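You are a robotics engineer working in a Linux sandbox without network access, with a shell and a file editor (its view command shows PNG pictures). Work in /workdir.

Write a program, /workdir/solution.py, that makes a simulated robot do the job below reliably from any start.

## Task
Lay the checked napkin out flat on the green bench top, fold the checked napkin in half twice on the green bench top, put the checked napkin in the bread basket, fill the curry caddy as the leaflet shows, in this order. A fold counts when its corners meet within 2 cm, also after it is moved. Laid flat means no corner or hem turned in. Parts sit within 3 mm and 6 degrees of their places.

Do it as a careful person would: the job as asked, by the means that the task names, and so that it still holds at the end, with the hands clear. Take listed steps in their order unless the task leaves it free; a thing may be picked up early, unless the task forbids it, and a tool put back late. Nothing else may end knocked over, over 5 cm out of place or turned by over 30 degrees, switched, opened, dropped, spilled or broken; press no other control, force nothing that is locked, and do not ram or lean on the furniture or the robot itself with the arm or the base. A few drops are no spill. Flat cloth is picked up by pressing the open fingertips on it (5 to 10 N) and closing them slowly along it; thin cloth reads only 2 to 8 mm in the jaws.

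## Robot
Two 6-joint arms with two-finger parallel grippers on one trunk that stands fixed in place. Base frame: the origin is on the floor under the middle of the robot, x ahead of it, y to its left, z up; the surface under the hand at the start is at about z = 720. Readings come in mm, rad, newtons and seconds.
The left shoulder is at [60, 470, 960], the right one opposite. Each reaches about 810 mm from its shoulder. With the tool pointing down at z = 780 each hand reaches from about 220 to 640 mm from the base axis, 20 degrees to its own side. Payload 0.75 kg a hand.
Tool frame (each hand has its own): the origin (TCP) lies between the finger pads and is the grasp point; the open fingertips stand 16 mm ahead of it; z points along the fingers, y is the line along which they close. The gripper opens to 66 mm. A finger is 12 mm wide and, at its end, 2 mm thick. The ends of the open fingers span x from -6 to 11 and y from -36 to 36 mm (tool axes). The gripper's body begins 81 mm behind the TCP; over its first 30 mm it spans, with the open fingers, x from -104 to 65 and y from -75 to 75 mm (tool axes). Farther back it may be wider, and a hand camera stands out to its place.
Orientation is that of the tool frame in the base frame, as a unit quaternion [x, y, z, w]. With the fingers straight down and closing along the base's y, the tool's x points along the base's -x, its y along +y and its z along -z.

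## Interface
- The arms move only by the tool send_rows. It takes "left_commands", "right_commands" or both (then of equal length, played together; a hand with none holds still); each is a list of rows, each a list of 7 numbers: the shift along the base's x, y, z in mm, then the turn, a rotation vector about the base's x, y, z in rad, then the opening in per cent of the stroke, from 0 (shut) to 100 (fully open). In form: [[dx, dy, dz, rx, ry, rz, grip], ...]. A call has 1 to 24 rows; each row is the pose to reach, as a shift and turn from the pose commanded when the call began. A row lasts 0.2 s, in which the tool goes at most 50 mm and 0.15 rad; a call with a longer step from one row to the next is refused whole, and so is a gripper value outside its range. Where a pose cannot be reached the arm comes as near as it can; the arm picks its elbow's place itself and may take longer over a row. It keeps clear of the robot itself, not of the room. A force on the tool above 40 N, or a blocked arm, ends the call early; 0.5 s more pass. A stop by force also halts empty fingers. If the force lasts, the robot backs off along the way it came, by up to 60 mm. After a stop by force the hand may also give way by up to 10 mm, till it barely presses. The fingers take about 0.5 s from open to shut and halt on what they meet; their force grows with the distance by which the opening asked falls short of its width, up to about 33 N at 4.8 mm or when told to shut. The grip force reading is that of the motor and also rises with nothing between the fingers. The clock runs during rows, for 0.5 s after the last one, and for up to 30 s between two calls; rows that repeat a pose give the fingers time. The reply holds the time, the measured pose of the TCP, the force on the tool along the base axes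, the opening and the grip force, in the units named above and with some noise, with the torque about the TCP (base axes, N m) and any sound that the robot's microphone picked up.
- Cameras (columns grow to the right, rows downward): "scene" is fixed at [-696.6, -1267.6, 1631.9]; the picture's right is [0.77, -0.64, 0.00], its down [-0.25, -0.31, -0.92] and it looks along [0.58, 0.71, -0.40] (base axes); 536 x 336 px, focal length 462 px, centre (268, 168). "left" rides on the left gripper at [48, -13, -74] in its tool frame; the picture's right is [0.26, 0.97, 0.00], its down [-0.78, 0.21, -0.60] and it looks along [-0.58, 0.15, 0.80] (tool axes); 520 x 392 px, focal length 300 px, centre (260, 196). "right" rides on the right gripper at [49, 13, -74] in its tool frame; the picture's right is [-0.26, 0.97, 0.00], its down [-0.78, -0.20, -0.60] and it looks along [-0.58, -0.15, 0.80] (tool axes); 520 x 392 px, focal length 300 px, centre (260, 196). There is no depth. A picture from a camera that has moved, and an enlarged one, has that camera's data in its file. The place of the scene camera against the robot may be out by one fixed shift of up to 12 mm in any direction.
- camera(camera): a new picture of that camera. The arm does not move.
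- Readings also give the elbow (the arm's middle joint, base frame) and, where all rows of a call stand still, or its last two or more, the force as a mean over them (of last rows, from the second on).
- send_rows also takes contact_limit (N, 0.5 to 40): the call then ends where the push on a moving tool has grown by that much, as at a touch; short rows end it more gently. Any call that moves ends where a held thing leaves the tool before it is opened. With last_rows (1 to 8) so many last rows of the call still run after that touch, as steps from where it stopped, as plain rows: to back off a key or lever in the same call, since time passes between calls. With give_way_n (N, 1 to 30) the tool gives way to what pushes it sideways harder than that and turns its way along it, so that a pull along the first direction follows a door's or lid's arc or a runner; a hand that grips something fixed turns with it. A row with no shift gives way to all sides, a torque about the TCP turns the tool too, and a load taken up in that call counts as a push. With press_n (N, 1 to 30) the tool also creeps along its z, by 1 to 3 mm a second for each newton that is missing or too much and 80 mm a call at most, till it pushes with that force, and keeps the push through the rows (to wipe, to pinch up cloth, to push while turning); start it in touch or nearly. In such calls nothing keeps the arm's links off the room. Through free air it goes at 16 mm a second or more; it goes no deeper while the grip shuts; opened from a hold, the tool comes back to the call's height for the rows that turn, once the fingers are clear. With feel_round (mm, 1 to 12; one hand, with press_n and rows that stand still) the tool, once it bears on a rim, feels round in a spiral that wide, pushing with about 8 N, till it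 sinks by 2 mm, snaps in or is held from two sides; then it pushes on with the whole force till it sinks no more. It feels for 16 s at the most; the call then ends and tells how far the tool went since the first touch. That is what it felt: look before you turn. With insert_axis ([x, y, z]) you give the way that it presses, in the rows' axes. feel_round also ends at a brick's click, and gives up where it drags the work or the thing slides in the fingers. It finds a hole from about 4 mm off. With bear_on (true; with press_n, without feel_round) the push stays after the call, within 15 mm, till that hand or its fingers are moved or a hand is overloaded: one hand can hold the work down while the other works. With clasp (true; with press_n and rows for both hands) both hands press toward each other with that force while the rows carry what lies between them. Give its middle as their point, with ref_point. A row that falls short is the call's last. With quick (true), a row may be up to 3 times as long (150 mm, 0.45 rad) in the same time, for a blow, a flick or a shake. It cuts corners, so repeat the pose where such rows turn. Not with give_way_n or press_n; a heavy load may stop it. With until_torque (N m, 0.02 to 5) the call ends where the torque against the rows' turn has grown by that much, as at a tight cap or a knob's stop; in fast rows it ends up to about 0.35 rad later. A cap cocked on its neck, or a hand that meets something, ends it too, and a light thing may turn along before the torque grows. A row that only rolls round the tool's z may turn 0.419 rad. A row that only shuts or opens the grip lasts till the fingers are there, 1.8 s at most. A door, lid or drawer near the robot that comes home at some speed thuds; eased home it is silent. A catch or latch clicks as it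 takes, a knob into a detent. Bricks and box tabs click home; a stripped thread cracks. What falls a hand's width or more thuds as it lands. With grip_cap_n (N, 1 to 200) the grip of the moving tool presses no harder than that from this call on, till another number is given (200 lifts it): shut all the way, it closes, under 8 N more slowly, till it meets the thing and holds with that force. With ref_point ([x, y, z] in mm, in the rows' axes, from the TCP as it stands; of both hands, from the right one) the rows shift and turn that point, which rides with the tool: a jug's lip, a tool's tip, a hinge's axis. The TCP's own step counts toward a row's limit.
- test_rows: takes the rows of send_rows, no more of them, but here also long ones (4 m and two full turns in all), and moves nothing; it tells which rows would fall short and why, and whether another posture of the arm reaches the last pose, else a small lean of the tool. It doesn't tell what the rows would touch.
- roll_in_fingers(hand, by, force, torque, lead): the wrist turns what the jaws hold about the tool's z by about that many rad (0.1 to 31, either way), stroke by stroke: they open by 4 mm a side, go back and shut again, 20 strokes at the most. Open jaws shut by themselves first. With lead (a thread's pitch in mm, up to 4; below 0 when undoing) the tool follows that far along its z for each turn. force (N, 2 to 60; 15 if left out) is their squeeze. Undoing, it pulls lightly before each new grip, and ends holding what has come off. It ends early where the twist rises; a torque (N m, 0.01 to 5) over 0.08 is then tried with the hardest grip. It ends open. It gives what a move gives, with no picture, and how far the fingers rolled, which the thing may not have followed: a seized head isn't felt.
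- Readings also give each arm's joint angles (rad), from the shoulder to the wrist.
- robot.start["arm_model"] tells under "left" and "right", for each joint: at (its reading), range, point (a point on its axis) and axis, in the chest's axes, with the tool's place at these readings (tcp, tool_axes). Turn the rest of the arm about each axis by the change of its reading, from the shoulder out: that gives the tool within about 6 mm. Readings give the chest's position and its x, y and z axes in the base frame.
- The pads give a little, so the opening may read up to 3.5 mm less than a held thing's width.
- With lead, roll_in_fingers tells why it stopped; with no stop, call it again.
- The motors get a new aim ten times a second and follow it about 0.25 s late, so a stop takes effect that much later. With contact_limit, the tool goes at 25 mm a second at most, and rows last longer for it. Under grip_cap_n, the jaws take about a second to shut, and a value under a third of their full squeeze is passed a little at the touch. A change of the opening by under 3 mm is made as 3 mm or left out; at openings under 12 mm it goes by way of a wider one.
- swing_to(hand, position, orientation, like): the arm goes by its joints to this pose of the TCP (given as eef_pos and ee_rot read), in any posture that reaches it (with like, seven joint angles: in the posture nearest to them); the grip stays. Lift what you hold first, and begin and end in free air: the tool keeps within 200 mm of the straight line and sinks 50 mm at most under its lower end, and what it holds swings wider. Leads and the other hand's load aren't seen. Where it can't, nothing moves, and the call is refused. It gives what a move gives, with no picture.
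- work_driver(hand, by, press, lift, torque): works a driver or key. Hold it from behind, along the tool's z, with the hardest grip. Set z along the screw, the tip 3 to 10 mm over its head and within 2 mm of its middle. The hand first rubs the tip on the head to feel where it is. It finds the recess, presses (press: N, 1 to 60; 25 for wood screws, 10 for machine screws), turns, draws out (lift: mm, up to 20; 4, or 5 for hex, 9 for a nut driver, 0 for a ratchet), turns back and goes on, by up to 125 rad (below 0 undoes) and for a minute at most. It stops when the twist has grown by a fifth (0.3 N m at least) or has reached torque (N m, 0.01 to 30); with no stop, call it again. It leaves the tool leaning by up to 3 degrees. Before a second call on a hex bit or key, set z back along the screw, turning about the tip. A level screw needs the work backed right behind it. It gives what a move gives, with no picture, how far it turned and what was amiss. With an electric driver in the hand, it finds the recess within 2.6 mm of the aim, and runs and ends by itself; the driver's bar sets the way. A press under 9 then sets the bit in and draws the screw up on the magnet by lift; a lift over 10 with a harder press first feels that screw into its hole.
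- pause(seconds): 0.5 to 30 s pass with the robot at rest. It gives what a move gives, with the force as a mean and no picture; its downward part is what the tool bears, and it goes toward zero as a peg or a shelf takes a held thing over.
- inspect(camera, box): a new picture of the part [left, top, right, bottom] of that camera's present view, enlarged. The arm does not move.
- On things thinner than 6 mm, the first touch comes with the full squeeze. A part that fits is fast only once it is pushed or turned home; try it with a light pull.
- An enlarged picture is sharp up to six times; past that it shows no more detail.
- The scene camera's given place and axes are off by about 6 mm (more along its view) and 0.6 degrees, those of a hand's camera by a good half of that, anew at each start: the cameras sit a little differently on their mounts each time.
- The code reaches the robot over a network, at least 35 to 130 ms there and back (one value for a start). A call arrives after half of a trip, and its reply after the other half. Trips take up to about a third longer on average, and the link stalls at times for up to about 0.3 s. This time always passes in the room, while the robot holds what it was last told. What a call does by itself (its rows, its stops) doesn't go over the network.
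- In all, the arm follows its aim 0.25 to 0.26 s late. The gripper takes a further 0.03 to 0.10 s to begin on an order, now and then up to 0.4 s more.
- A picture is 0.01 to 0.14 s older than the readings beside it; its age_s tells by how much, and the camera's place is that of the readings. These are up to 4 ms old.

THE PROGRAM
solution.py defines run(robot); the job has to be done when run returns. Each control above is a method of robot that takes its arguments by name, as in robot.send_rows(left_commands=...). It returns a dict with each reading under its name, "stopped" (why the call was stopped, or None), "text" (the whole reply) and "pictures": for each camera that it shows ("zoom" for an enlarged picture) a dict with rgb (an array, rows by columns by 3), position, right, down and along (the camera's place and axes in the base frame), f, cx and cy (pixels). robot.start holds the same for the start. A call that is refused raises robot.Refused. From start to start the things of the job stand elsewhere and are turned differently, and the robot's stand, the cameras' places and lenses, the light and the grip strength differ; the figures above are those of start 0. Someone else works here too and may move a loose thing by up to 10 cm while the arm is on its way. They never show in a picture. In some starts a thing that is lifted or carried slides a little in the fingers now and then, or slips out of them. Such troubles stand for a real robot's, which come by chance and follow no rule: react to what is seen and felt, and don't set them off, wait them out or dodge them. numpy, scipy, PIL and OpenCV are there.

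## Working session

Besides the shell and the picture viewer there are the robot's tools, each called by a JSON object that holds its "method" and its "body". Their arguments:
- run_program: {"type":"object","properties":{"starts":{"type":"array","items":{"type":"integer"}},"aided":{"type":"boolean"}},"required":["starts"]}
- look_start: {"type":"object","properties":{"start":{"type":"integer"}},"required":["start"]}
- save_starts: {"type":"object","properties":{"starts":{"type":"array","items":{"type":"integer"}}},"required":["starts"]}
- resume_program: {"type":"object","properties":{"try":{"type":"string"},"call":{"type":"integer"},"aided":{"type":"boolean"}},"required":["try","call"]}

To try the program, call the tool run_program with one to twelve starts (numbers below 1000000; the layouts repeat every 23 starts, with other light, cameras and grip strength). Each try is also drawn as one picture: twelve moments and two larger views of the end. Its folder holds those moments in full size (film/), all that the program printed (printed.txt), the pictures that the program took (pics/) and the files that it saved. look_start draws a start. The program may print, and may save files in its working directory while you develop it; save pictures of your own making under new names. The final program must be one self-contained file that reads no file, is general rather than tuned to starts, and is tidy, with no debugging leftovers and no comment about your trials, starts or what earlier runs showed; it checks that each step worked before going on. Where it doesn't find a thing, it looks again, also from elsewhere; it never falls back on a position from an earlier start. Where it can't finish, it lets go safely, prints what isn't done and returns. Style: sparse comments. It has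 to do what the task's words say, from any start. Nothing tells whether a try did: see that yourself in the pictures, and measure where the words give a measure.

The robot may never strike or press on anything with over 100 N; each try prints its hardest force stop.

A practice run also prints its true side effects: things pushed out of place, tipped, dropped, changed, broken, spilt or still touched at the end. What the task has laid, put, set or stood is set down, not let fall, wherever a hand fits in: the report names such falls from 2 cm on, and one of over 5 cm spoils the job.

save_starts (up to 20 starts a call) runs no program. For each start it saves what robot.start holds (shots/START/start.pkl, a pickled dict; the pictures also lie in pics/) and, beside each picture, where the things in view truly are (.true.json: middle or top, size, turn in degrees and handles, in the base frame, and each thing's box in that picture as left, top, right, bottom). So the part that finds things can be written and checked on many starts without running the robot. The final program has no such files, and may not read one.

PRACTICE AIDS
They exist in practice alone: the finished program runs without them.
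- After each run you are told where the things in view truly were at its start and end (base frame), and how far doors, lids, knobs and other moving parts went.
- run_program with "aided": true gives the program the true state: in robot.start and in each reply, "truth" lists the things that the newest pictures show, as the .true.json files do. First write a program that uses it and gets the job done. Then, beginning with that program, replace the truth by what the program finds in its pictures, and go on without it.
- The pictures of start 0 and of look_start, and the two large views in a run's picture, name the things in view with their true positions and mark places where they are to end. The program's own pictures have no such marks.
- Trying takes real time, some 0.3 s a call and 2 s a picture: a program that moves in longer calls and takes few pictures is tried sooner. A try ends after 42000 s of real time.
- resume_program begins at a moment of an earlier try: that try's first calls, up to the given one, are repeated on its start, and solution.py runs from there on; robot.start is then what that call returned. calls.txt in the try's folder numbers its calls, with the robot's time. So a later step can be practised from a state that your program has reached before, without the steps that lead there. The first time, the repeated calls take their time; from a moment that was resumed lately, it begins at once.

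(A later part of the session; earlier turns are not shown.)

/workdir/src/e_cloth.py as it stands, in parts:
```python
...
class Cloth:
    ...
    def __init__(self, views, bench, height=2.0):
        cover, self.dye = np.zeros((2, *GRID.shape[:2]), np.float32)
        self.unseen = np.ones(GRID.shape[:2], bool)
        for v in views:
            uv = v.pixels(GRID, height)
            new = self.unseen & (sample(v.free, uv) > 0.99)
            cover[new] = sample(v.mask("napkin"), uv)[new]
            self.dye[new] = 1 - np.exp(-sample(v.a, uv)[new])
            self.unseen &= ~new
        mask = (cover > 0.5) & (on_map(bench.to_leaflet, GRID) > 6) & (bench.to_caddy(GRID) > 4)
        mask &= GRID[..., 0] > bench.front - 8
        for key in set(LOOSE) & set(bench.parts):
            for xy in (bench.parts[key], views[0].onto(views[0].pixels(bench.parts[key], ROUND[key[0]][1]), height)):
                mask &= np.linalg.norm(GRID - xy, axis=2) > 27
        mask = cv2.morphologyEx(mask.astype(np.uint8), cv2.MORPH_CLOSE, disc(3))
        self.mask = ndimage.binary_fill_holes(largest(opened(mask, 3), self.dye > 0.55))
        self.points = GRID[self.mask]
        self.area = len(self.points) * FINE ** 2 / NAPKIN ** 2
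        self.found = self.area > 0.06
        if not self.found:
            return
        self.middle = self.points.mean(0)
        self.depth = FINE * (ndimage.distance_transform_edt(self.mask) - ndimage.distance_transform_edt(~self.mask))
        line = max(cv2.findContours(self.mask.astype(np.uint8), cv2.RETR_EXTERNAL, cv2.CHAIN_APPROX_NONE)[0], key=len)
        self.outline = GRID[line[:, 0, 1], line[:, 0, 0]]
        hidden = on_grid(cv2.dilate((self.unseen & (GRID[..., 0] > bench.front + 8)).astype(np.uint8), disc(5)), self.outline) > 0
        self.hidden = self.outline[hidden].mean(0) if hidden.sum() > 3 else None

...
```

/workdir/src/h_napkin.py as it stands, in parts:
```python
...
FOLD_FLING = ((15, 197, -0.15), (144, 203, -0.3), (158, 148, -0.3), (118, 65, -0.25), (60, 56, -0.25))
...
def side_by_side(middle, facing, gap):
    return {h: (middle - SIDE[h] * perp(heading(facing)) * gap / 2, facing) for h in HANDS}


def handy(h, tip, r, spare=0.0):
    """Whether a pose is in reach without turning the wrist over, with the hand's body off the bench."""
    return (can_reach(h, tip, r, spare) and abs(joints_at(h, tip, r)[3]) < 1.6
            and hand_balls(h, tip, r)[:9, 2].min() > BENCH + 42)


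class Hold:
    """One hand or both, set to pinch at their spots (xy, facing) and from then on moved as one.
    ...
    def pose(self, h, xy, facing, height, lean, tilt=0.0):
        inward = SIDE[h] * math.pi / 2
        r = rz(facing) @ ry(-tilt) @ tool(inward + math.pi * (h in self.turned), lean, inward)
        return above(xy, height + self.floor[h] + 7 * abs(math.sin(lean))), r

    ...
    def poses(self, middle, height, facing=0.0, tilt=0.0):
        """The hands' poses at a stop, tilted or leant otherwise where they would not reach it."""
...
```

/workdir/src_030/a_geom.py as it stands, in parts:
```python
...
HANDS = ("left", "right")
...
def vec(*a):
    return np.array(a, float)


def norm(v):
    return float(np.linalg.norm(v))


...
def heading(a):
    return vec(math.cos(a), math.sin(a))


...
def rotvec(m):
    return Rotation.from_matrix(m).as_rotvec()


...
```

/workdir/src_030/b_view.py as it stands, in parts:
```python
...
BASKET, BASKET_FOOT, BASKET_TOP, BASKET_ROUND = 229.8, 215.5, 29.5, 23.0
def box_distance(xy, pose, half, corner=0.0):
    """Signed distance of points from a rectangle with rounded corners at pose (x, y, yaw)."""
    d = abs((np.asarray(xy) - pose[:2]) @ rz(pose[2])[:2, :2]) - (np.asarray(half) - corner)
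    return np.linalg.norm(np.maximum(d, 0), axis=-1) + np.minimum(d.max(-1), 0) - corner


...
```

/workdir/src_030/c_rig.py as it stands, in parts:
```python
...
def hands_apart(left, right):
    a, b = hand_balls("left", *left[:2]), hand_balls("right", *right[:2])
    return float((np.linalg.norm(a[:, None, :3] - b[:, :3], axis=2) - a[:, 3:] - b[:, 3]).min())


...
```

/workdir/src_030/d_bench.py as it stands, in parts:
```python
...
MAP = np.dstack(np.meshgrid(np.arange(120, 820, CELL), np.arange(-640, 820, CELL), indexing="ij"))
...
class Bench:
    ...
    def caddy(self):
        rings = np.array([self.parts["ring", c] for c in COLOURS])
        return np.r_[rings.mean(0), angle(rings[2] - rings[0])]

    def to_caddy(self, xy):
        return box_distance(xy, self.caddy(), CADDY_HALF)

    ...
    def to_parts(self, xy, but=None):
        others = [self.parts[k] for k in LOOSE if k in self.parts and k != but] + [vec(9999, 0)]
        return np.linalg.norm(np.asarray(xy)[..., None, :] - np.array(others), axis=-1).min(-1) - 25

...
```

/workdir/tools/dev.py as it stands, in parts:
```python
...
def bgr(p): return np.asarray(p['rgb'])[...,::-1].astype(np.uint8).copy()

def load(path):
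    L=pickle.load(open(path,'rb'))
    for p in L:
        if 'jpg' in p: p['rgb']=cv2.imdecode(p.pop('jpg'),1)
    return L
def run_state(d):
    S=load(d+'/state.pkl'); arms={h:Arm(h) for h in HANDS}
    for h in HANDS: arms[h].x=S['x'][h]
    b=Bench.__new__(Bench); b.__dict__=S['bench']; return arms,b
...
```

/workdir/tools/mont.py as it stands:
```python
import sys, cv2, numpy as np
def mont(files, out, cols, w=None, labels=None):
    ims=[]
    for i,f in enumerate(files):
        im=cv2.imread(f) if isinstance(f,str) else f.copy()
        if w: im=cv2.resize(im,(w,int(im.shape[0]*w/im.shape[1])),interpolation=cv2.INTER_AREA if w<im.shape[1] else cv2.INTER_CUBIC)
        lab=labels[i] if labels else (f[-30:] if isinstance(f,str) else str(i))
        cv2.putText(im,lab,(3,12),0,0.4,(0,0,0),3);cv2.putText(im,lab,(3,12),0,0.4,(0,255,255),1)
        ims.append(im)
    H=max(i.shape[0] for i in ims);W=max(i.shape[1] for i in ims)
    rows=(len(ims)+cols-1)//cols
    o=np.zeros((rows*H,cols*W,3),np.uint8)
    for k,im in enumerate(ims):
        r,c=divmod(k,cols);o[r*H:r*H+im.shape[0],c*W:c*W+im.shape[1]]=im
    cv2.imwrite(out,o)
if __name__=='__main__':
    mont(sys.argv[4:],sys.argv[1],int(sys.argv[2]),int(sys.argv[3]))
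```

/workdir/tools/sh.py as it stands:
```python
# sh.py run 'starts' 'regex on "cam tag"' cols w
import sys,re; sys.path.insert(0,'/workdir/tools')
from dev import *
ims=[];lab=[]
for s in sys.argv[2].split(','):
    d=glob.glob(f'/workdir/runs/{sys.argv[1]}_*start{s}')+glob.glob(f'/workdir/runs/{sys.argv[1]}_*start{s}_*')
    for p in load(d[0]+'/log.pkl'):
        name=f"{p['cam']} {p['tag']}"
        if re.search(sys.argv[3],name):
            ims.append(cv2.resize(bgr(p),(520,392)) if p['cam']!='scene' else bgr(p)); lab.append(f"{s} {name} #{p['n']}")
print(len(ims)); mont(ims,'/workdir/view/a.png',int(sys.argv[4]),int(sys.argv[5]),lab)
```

```bash
cd /workdir; ls runs | sed 's/_start.*//' | sort | uniq -c | tr '\n' ' '; ls exp
```

```text
      1 003       3 004       2 005      12 006       6 007       6 008       7 009       1 010       1 011       1 012       1 013       1 014       1 015       1 016       6 017       6 018      12 019      12 020       1 021       1 022       1 023       1 024       1 025       1 026       1 027       1 028      12 029       1 030      12 031       1 032 common.py
counter
e1.py
e2.py
e3.py
e4.py
e5.py
e6.py
e7.py
e8.py
e9.py
lib5.py
m1.py
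t1.py
t2.py
t3.py
t4.py
t5.py
t6.py
t7.py
t8.py
t9.py
trace.py
```

```bash
cd /workdir && python3 tools/sh.py 032 8 'left look|right up|right find' 4 400
```

```text
12
```

View /workdir/view/a.png

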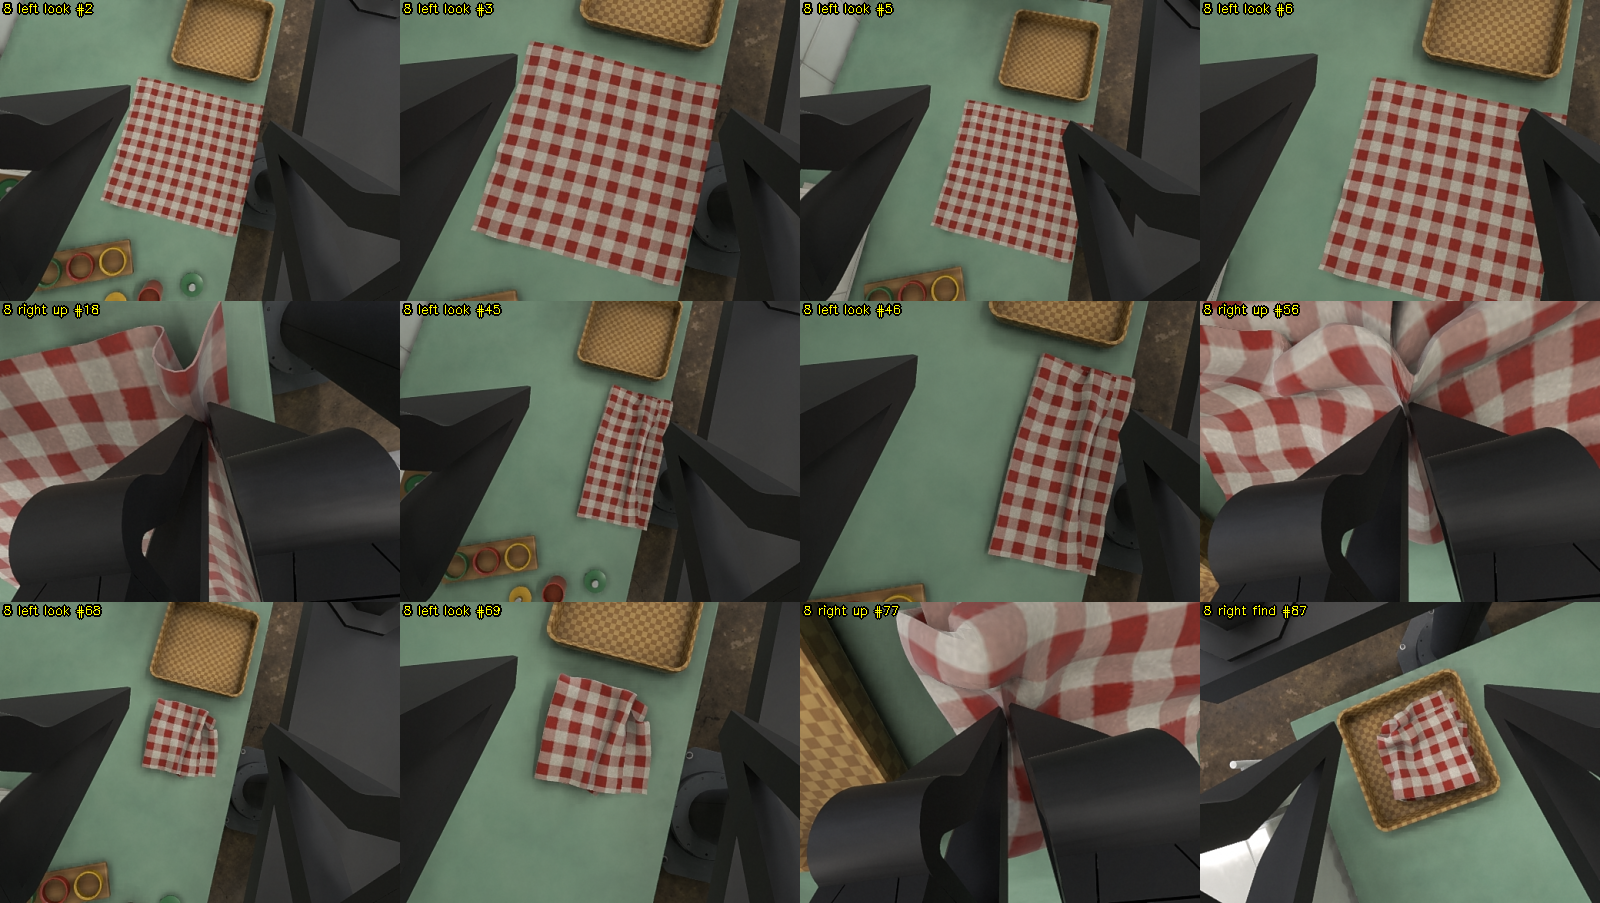

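```bash
cd /workdir && cat tools/dev.py | head -60; python3 - <<'E'
import sys; sys.path.insert(0,'/workdir/tools')
from dev import *
L=load('/workdir/runs/032_start8/log.pkl')
ims=[]
for p in L:
    if p['n'] in (46,38,39,35,36): ims.append(cv2.resize(bgr(p),None,fx=1.5,fy=1.5,interpolation=cv2.INTER_CUBIC))
mont(ims,'/workdir/view/a.png',3,660,['']*len(ims))
E
```

```text
import sys,pickle,glob,os,time,json
sys.path.insert(0,'/workdir/tools')
from mont import mont
for _f in sorted(glob.glob('/workdir/src/[a-z]_*.py')): exec(compile(open(_f).read(),_f,'exec'))
np.set_printoptions(precision=2,suppress=True,linewidth=200)
def truth_parts(truth):
    o={}
    for t in truth:
        n=t['name'].split()
        if n[-1] in('pot','lid'): o[n[-1],n[0]]=np.array(t['centre'][:2])
        if t['name']=='bread basket': o['basket']=np.r_[t['centre'][:2],math.radians(t['yaw'])]
        if n[-1]=='caddy':
            for k,c in enumerate(COLOURS): o['ring',c]=np.array(t['centre'][:2])+(k-1)*72*heading(math.radians(t['yaw']))
    return o
def bgr(p): return np.asarray(p['rgb'])[...,::-1].astype(np.uint8).copy()

def load(path):
    L=pickle.load(open(path,'rb'))
    for p in L:
        if 'jpg' in p: p['rgb']=cv2.imdecode(p.pop('jpg'),1)
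    return L
def run_state(d):
    S=load(d+'/state.pkl'); arms={h:Arm(h) for h in HANDS}
    for h in HANDS: arms[h].x=S['x'][h]
    b=Bench.__new__(Bench); b.__dict__=S['bench']; return arms,b
def looks(d):
    """(Cloth, napkin truth, zoom pic, views) of every Napkin.look picture pair"""
    arms,b=run_state(d); L=load(d+'/log.pkl'); out=[]
    for p,q in zip(L,L[1:]):
        if p['cam']=='left' and p['tag'].endswith('look') and p['f']<310 and q['f']>310 and q['cam']=='left':
            w=View(arms['left'],p); z=View(arms['left'],q,w.tint); T=[t for t in q['truth'] or [] if 'own_corners' in t]
            out.append((Cloth([z,w],b),T[0] if T else None,q,[z,w]))
    return out
```

View /workdir/view/a.png

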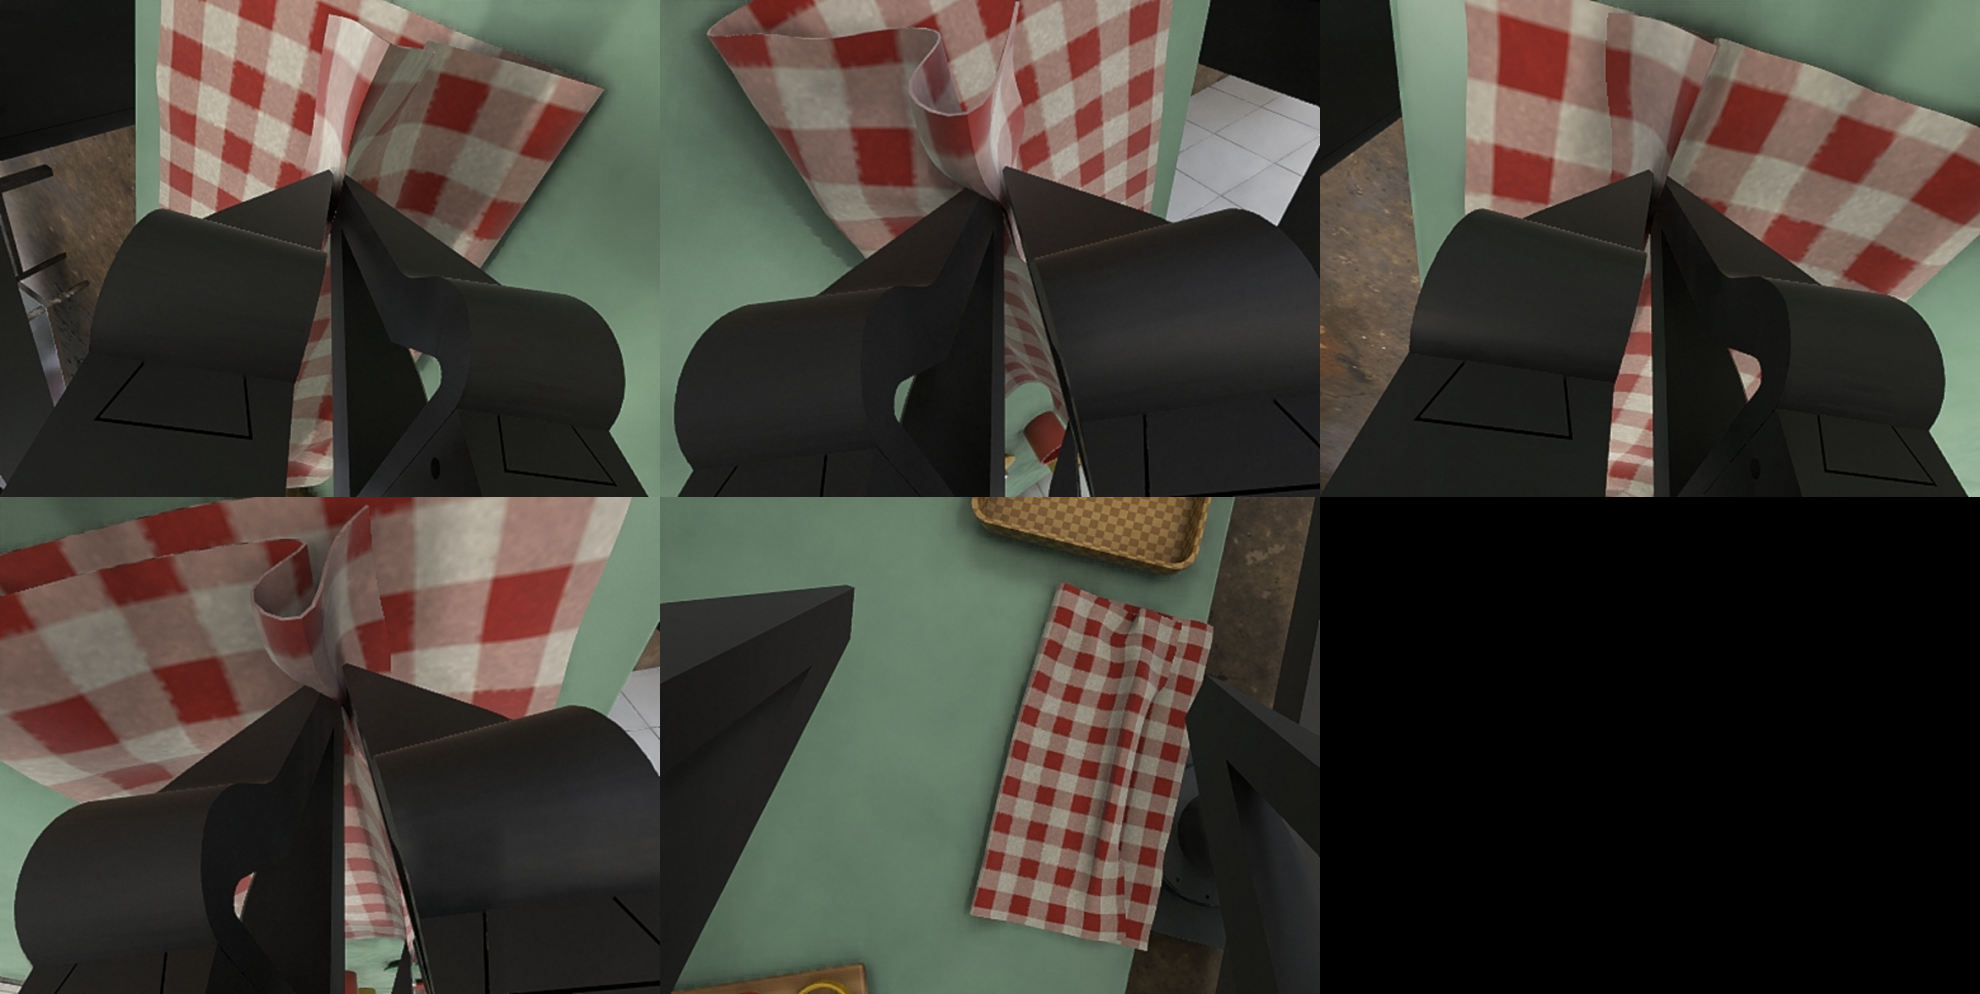

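```bash
cd /workdir && cat tools/ov.py; python3 - <<'E'
import sys; sys.path.insert(0,'/workdir/tools')
from dev import *
ims=[];lab=[]
for s,ns in ((1,(285,)),(3,(217,244)),(7,(228,256)),(13,(301,))):
    L=load(f'/workdir/runs/031_start{s}/log.pkl')
    for n in ns:
        p=[p for p in L if p['n']<=n and p['cam']=='left' and p['f']>310][-1]
        ims.append(cv2.resize(bgr(p),None,fx=1.5,fy=1.5,interpolation=cv2.INTER_CUBIC)); lab.append(f'{s} {n}')
mont(ims,'/workdir/view/a.png',3,660,lab)
E
```

```text
# ov.py RUN 'starts' [first look index] : rectified overhead looks, one row per start (up = +x, left = +y)
import sys,re; sys.path.insert(0,'/workdir/tools')
from dev import *
W=int(os.environ.get('W',190)); R=215
def rectified(views,c,W,R=R):
    g=np.dstack(np.meshgrid(np.linspace(c[0]+R,c[0]-R,2*W),np.linspace(c[1]+R,c[1]-R,2*W),indexing='ij')); out=np.zeros((2*W,2*W,3),np.uint8)
    for v,p in views[::-1]:
        uv=v.pixels(g,2); ok=(uv[...,0]>0)&(uv[...,0]<519)&(uv[...,1]>0)&(uv[...,1]<391); out[ok]=sample(bgr(p),uv)[ok]
    return cv2.resize(out,(W,W),interpolation=cv2.INTER_AREA)
def pairs(d):
    arms,b=run_state(d); L=load(d+'/log.pkl'); out=[]; last=-9
    for p,q in zip(L,L[1:]):
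        if p['cam']=='left' and p['tag'].endswith('look') and p['f']<310 and q['f']>310 and q['cam']=='left':
            if q['n']-last>4:
                w=View(arms['left'],p); z=View(arms['left'],q,w.tint); T=[t for t in q['truth'] or [] if 'own_corners' in t]
                out.append(([(z,q),(w,p)],T[0] if T else None,q['n']))
            last=q['n']
    return out
if __name__=='__main__':
  rows=[]
  for s in sys.argv[2].split(','):
    d=glob.glob(f'/workdir/runs/{sys.argv[1]}_*start{s}')[0]; log=open(d+'/log.txt').read().split('\n'); ims=[]
    ev=[(int(re.search(r'#\d+-(\d+)',l)[1]),l.split()[0]+('+' if l.split('->')[0].strip().endswith(' 1.00)') else '-' if '-1.00)' in l else '')) for l in log if re.match(r' \w+ #',l) and not l.startswith(' look')]
    for views,T,n in pairs(d):
        if T is None or T['lies_open']<float(os.environ.get('MIN',.0)): continue
        c=vec(410,20) if not os.environ.get('CEN') else np.array(T['centre'][:2]); im=rectified(views,c,W,int(os.environ.get('R',R))); r=int(os.environ.get('R',R))
        for k in T['own_corners']: cv2.circle(im,(int((c[1]+r-k[1])/2/r*W),int((c[0]+r-k[0])/2/r*W)),2,(255,0,0),-1)
        e=[x for m,x in ev if m<n]
        cv2.putText(im,f"{s} #{n} {T['lies_open']} {e[-1][:9] if e else ''}",(2,11),0,.4,(0,255,255),1); ims.append(im)
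    rows.append(ims)
  n=int(os.environ.get('N',max(map(len,rows))))
  rows=[r[i:i+n] for r in rows for i in range(0,len(r),n)]
  cv2.imwrite('/workdir/view/a.png',np.vstack([np.hstack(r+[np.zeros((W,W,3),np.uint8)]*(n-len(r))) for r in rows]))
```

View /workdir/view/a.png

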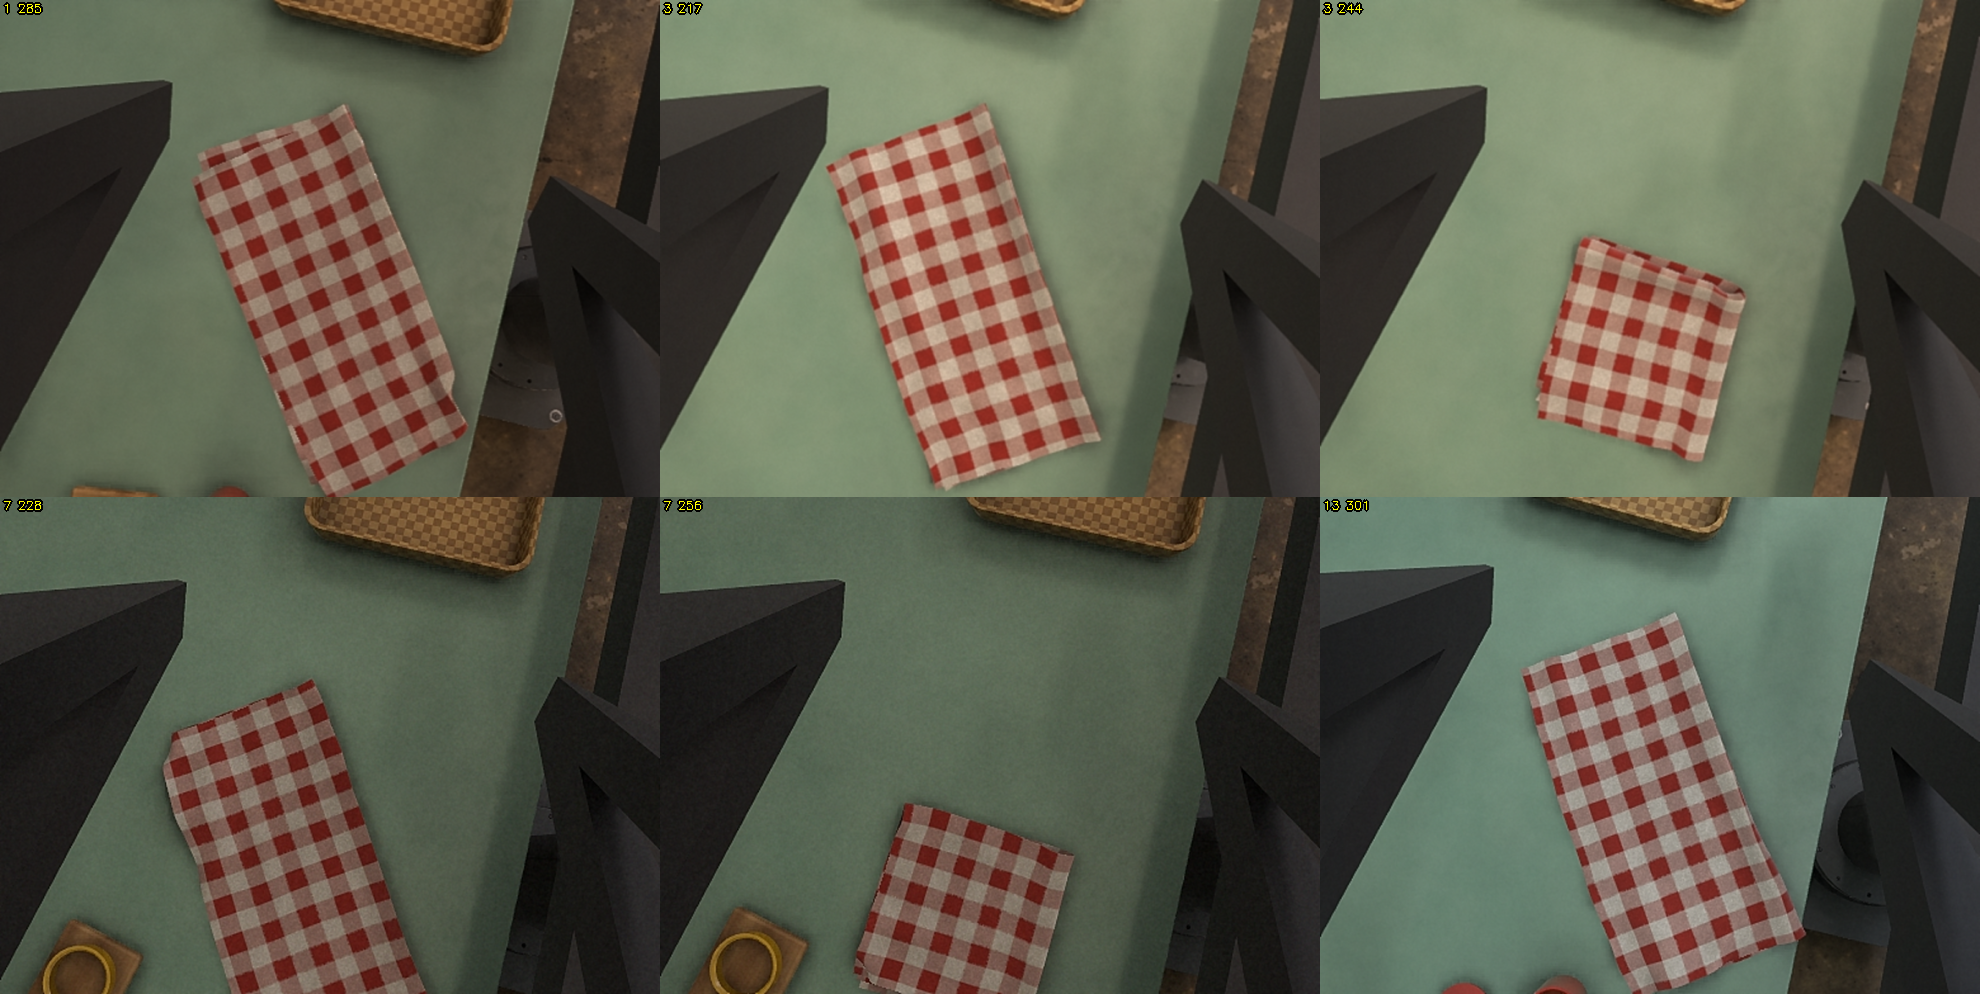

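```bash
cd /workdir
cat > /tmp/f.py <<'E'
import sys; sys.path.insert(0,'/workdir/tools')
from dev import *
class R: pass
for f1 in (0,0.2,0.4,-0.2,-0.4):
  for sgn in (-1,1):
    for turned in ((),('left',),('right',),('left','right')):
        out=[]
        for x in (350,380,410):
            for y in (-100,-50,0,50,100):
                h=Hold(None,side_by_side(vec(x,y),f1+sgn*math.pi/2,100.),turned)
                if h.leans: out.append((x,y,round(h.leans['left'],2),round(h.leans['right'],2)))
        if out: print(f1,sgn,turned,[(a,b,float(c),float(d)) for a,b,c,d in out])
E
python3 /tmp/f.py
```

```text
0 -1 ('left', 'right') [(380, 50, 0.15, 0.3), (410, 50, -0.0, 0.45)]
0 1 ('left', 'right') [(380, -50, 0.3, 0.15), (410, -50, 0.45, -0.0)]
0.2 -1 ('left',) [(350, 50, 0.4, 0.35), (350, 100, 0.4, 0.35), (380, 50, 0.25, 0.5), (380, 100, 0.35, 0.4), (410, 100, 0.15, 0.55)]
0.2 -1 ('right',) [(380, 100, 0.35, 0.4), (410, 100, 0.2, 0.55)]
0.2 -1 ('left', 'right') [(350, 50, 0.35, 0.1), (380, 50, 0.25, 0.2), (380, 100, 0.05, 0.4), (410, 50, 0.05, 0.4), (410, 100, -0.0, 0.55)]
0.4 -1 () [(380, 100, 0.5, 0.5)]
0.4 -1 ('left',) [(350, 50, 0.4, 0.35), (350, 100, 0.4, 0.35), (380, 50, 0.4, 0.35), (380, 100, 0.35, 0.4), (410, 50, 0.2, 0.5), (410, 100, 0.4, 0.35)]
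0.4 -1 ('right',) [(380, 50, 0.4, 0.35), (380, 100, 0.35, 0.4), (410, 100, 0.4, 0.35)]
0.4 -1 ('left', 'right') [(350, 50, 0.35, 0.1), (380, 0, -0.0, 0.45), (380, 50, 0.25, 0.2), (380, 100, 0.2, 0.25), (410, 50, 0.2, 0.25), (410, 100, 0.1, 0.35)]
-0.2 1 ('left',) [(380, -100, 0.4, 0.35), (410, -100, 0.55, 0.2)]
-0.2 1 ('right',) [(350, -100, 0.35, 0.4), (350, -50, 0.35, 0.4), (380, -100, 0.4, 0.35), (380, -50, 0.5, 0.25), (410, -100, 0.55, 0.15)]
-0.2 1 ('left', 'right') [(350, -50, 0.1, 0.35), (380, -100, 0.4, 0.05), (380, -50, 0.25, 0.2), (410, -100, 0.55, -0.0), (410, -50, 0.4, 0.05)]
-0.4 1 () [(380, -100, 0.5, 0.5)]
-0.4 1 ('left',) [(380, -100, 0.4, 0.35), (380, -50, 0.4, 0.35), (410, -100, 0.4, 0.35)]
-0.4 1 ('right',) [(350, -100, 0.35, 0.4), (350, -50, 0.35, 0.4), (380, -100, 0.4, 0.35), (380, -50, 0.4, 0.35), (410, -100, 0.4, 0.35), (410, -50, 0.5, 0.2)]
-0.4 1 ('left', 'right') [(350, -50, 0.1, 0.35), (380, -100, 0.25, 0.2), (380, -50, 0.25, 0.2), (380, 0, 0.45, -0.0), (410, -100, 0.35, 0.1), (410, -50, 0.25, 0.2)]
```

```bash
cd /workdir && cat > /tmp/g.py <<'E'
import sys; sys.path.insert(0,'/workdir/tools')
from dev import *
seen={}
for d in sorted(glob.glob('/workdir/runs/0[12][09]_start*')+glob.glob('/workdir/runs/031_start*')):
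    s=int(d.split('start')[1])%23
    try: arms,b=run_state(d); b.caddy()
    except Exception as e: continue
    if not hasattr(b,'work') or not hasattr(b,'to_leaflet'): continue
    seen[s]=b
W=260; ims=[]
for s in sorted(seen):
    b=seen[s]; c=b.caddy()
    print(s,'front',round(b.front),'work',b.work,'caddy',c,'basket',b.basket)
    im=np.full((*MAP.shape[:2],3),255,np.uint8); im[MAP[...,0]<b.front-8]=(150,150,150); im[b.to_wall<0]=(60,60,60); im[b.to_leaflet<0]=(200,100,0); im[b.to_caddy(MAP)<0]=(0,100,200)
    im[box_distance(MAP,b.basket,BASKET/2)<0]=(0,200,200); im[abs(box_distance(MAP,np.r_[b.work,0],165))<3]=(0,0,255); im[abs(box_distance(MAP,vec(380,50,0),(82,165)))<3]=(0,160,0); im[b.to_parts(MAP)<0]=(0,0,0)
    im=im[::-1,::-1].copy(); cv2.putText(im,str(s),(3,14),0,.5,(0,0,255),1); ims.append(im)
while len(ims)%5: ims.append(ims[0]*0)
cv2.imwrite('/workdir/view/a.png',np.vstack([np.hstack(ims[i:i+5]) for i in range(0,len(ims),5)]))
E
python3 /tmp/g.py
```

```text
0 front 160 work [395. -45.] caddy [384.6  421.34  -1.63] basket [ 424.12 -370.94    1.56]
1 front 248 work [420.  20.] caddy [530.97 382.53  -1.43] basket [ 425.03 -309.07    0.01]
2 front 200 work [395.  20.] caddy [513.07 511.95  -0.02] basket [ 489.4  -312.79    1.53]
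3 front 200 work [395.  20.] caddy [516.1  396.02   2.77] basket [ 372.61 -126.35    1.83]
4 front 248 work [420.  20.] caddy [542.1  391.47   1.96] basket [ 377.23 -123.51    1.8 ]
5 front 164 work [395.  20.] caddy [393.36 373.29  -1.59] basket [ 415.55 -307.51    1.56]
6 front 200 work [395.  20.] caddy [494.52 434.48   1.77] basket [ 441.14 -310.07    1.58]
7 front 200 work [395. -55.] caddy [574.14 264.91   1.36] basket [ 371.15 -130.48    0.24]
8 front 252 work [425.  20.] caddy [574.75 322.17   0.4 ] basket [ 391.06 -307.09   -0.02]
9 front 256 work [425.  20.] caddy [490.26 382.06  -1.57] basket [ 533.69 -324.27   -0.04]
10 front 244 work [415.  10.] caddy [499.61 329.72  -1.6 ] basket [ 516.5  -317.19    0.01]
11 front 188 work [395.   0.] caddy [551.94 322.33   1.05] basket [ 439.36 -332.63    0.02]
12 front 196 work [395.  20.] caddy [523.07 403.93  -1.36] basket [ 382.91 -310.88    0.02]
13 front 252 work [425.  20.] caddy [584.65 461.26   0.48] basket [ 513.54 -306.69    1.53]
14 front 196 work [395.  20.] caddy [506.81 415.13  -0.78] basket [ 429.57 -309.11   -0.01]
15 front 252 work [425.  20.] caddy [576.64 435.57   2.05] basket [ 396.28 -312.47    1.55]
16 front 252 work [425.  20.] caddy [555.19 448.38   1.21] basket [ 387.17 -307.51   -0.01]
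17 front 244 work [415.  20.] caddy [490.04 394.58   1.83] basket [ 422.18 -308.94    1.55]
18 front 248 work [420.  20.] caddy [579.82 485.72   2.36] basket [ 417.66 -313.31    0.02]
19 front 244 work [415.  20.] caddy [559.45 335.19  -2.5 ] basket [ 465.99 -310.62    1.46]
20 front 192 work [395.  20.] caddy [532.89 438.76   0.89] basket [ 449.39 -312.26    1.55]
21 front 244 work [415.  20.] caddy [475.03 463.83  -1.57] basket [ 399.94 -311.48    0.02]
22 front 244 work [415.  15.] caddy [605.14 335.46   1.11] basket [ 372.09 -128.45    0.24]
```

View /workdir/view/a.png

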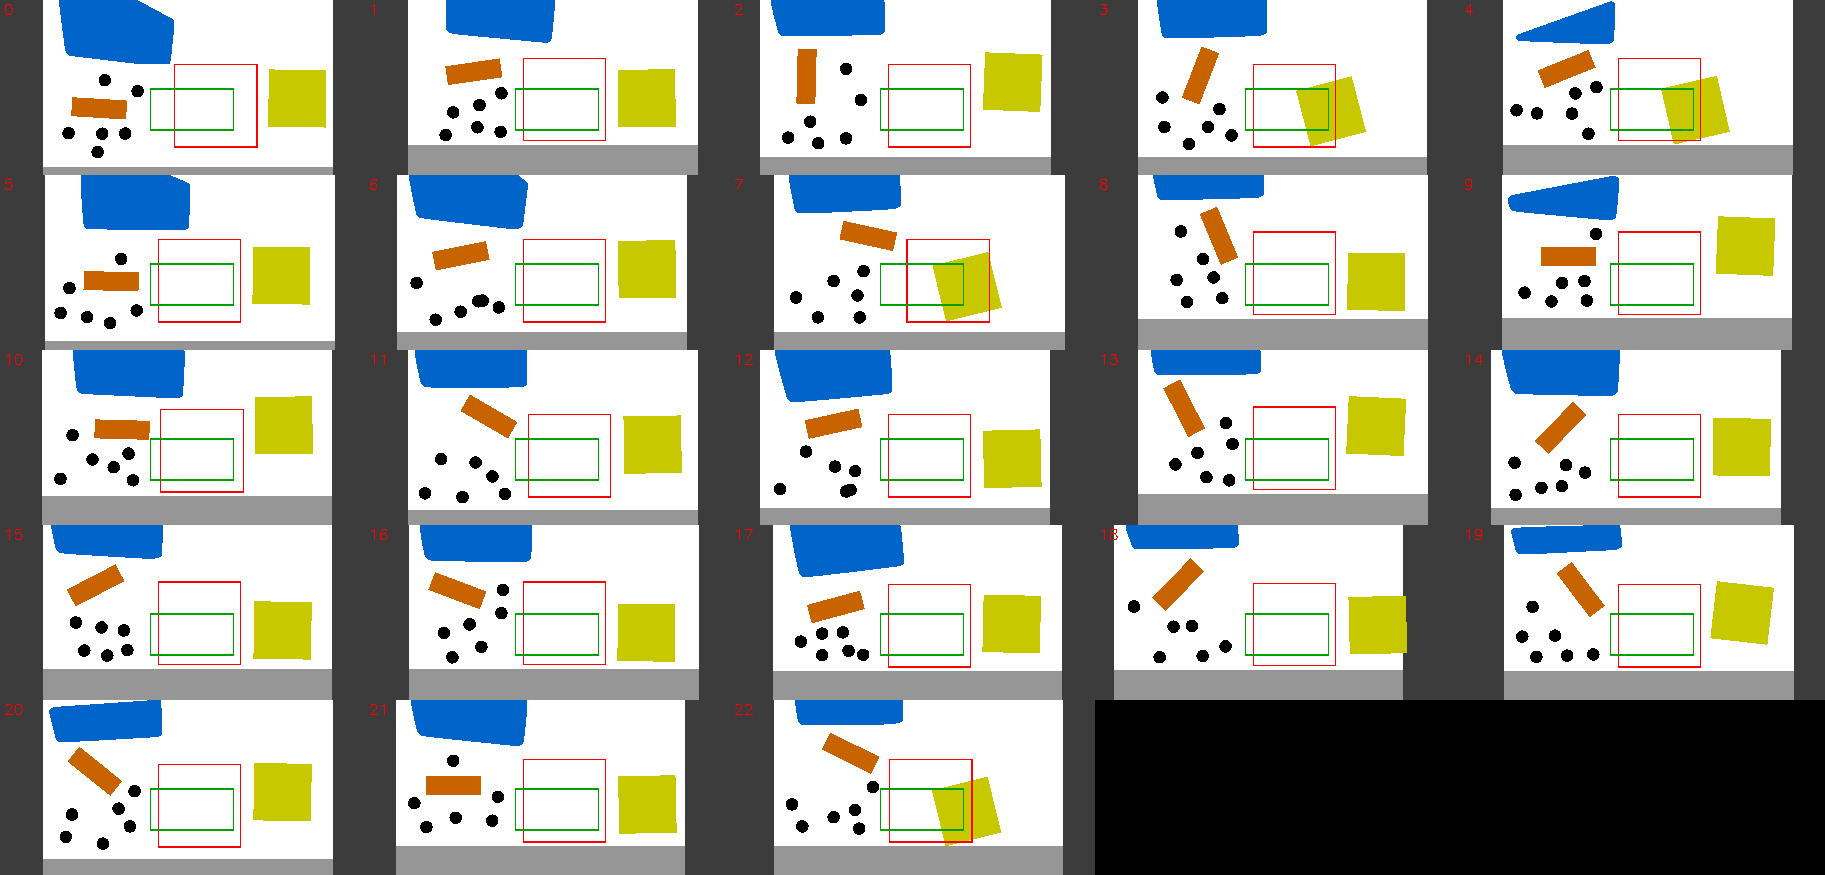

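```bash
cd /workdir && cat > /tmp/f.py <<'E'
import sys; sys.path.insert(0,'/workdir/tools')
from dev import *
def ok(turned,f,end,way):
    ahead=way*heading(f); best=None
    h=Hold(None,side_by_side(end,f,100.),turned)
    if not h.leans: return None
    stops=[(end-ahead*d,z,f,way*t) for d,z,t in FOLD_FLING]+[(end-ahead*d,z,f,-way*t) for d,z,t in ((45,42,.3),(20,26,.35),(0,12,.4))]
    worst=0; ap=99
    for s in stops:
        P=h.poses(*s); sp=side_by_side(s[0],f,100.)
        for k in HANDS:
            if not handy(k,*P[k],0.03): return None
            worst=max(worst,norm(rotvec(P[k][1]@h.pose(k,*sp[k],s[1],h.leans[k],s[3])[1].T)))
        ap=min(ap,hands_apart(P['left'],P['right']))
    return (round(worst,2),round(ap)) if ap>5 and worst<.31 else None
for turned in (('left',),('left','right'),('right',)):
  for f0 in (-1.57,-1.3,-1.0,-0.7,-.4,0):
    f,way=(f0,1)
    out=[((x,y),r) for x in (380,420,460) for y in (-50,0,50,100) if (r:=ok(turned,f,vec(x,y),way))]
    print(turned,f,way,out)
for turned in (('right',),('left','right')):
  for f in (1.57,1.3,1.0,.7,.4):
    out=[((x,y),r) for x in (300,340,380,420) for y in (-150,-100,-50,0) if (r:=ok(turned,f,vec(x,y),-1))]
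    print(turned,f,-1,out)
E
python3 /tmp/f.py
```

```text
('left',) -1.57 1 []
('left',) -1.3 1 []
('left',) -1.0 1 [((380, 50), (0.3, 23)), ((380, 100), (0.15, 24)), ((420, 100), (0.3, 24))]
('left',) -0.7 1 [((380, 0), (0.25, 24)), ((380, 50), (0.15, 24)), ((380, 100), (0.2, 24)), ((420, 50), (0.25, 24)), ((420, 100), (0.1, 24)), ((460, 100), (0.3, 23))]
('left',) -0.4 1 [((380, -50), (0.2, 23)), ((380, 0), (0.05, 23)), ((380, 50), (0, 24)), ((380, 100), (0.05, 24)), ((420, 0), (0.2, 23)), ((420, 50), (0.05, 23)), ((420, 100), (0, 24)), ((460, 50), (0.25, 24)), ((460, 100), (0.15, 24))]
('left',) 0 1 [((380, -50), (0, 24)), ((380, 0), (0, 24)), ((380, 50), (0, 24)), ((380, 100), (0.1, 24)), ((420, -50), (0.05, 23)), ((420, 0), (0, 24)), ((420, 50), (0.05, 24)), ((460, -50), (0.25, 24)), ((460, 0), (0.1, 23)), ((460, 50), (0.25, 24))]
('left', 'right') -1.57 1 []
('left', 'right') -1.3 1 []
('left', 'right') -1.0 1 []
('left', 'right') -0.7 1 [((420, 100), (0.3, 34))]
('left', 'right') -0.4 1 [((380, -50), (0.3, 21)), ((380, 0), (0.15, 21)), ((380, 50), (0.25, 22)), ((420, 0), (0.25, 21)), ((420, 50), (0.2, 21)), ((420, 100), (0.25, 22)), ((460, 50), (0.25, 21)), ((460, 100), (0.27, 22))]
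('left', 'right') 0 1 [((380, -50), (0, 21)), ((380, 0), (0, 21)), ((380, 50), (0.05, 21)), ((380, 100), (0.3, 21)), ((420, -50), (0.2, 21)), ((420, 0), (0.05, 21)), ((420, 50), (0.2, 21)), ((460, 0), (0.2, 21))]
('right',) -1.57 1 []
('right',) -1.3 1 []
('right',) -1.0 1 [((420, 100), (0.3, 23))]
('right',) -0.7 1 [((420, 100), (0.3, 21))]
('right',) -0.4 1 [((380, -50), (0.2, 25)), ((380, 0), (0.2, 24)), ((380, 50), (0.25, 24)), ((420, 0), (0.2, 23)), ((420, 50), (0.1, 23)), ((420, 100), (0.25, 23)), ((460, 50), (0.25, 23)), ((460, 100), (0.27, 24))]
('right',) 0 1 [((380, -50), (0, 24)), ((380, 0), (0, 24)), ((380, 50), (0, 24)), ((380, 100), (0.1, 24)), ((420, -50), (0.05, 24)), ((420, 0), (0, 24)), ((420, 50), (0.05, 23)), ((460, -50), (0.25, 24)), ((460, 0), (0.1, 24)), ((460, 50), (0.25, 24))]
('right',) 1.57 -1 []
('right',) 1.3 -1 [((340, -100), (0.3, 22))]
('right',) 1.0 -1 [((340, -100), (0.3, 23)), ((340, -50), (0.3, 23)), ((380, -100), (0.15, 24))]
('right',) 0.7 -1 [((340, -150), (0.25, 24)), ((340, -100), (0.25, 24)), ((340, -50), (0.25, 24)), ((340, 0), (0.2, 24)), ((380, -150), (0.2, 24)), ((380, -100), (0, 24)), ((380, -50), (0.15, 24)), ((420, -150), (0.2, 21)), ((420, -100), (0.15, 24)), ((420, -50), (0.3, 24))]
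('right',) 0.4 -1 [((340, -150), (0.15, 24)), ((340, -100), (0.15, 24)), ((340, -50), (0.15, 24)), ((340, 0), (0.1, 23)), ((380, -150), (0.1, 24)), ((380, -100), (0.1, 24)), ((380, -50), (0.1, 24)), ((380, 0), (0.1, 23)), ((420, -150), (0.1, 25)), ((420, -100), (0.05, 24)), ((420, -50), (0.1, 24)), ((420, 0), (0.3, 24))]
('left', 'right') 1.57 -1 []
('left', 'right') 1.3 -1 []
('left', 'right') 1.0 -1 [((380, -100), (0.25, 21)), ((380, -50), (0.25, 21))]
('left', 'right') 0.7 -1 [((380, -150), (0.22, 22)), ((380, -100), (0.25, 22)), ((380, -50), (0.15, 22)), ((420, -150), (0.22, 28)), ((420, -100), (0.2, 34))]
('left', 'right') 0.4 -1 [((380, -50), (0.15, 22)), ((380, 0), (0.15, 21)), ((420, -100), (0.2, 22)), ((420, -50), (0.2, 21)), ((420, 0), (0.3, 21))]
```

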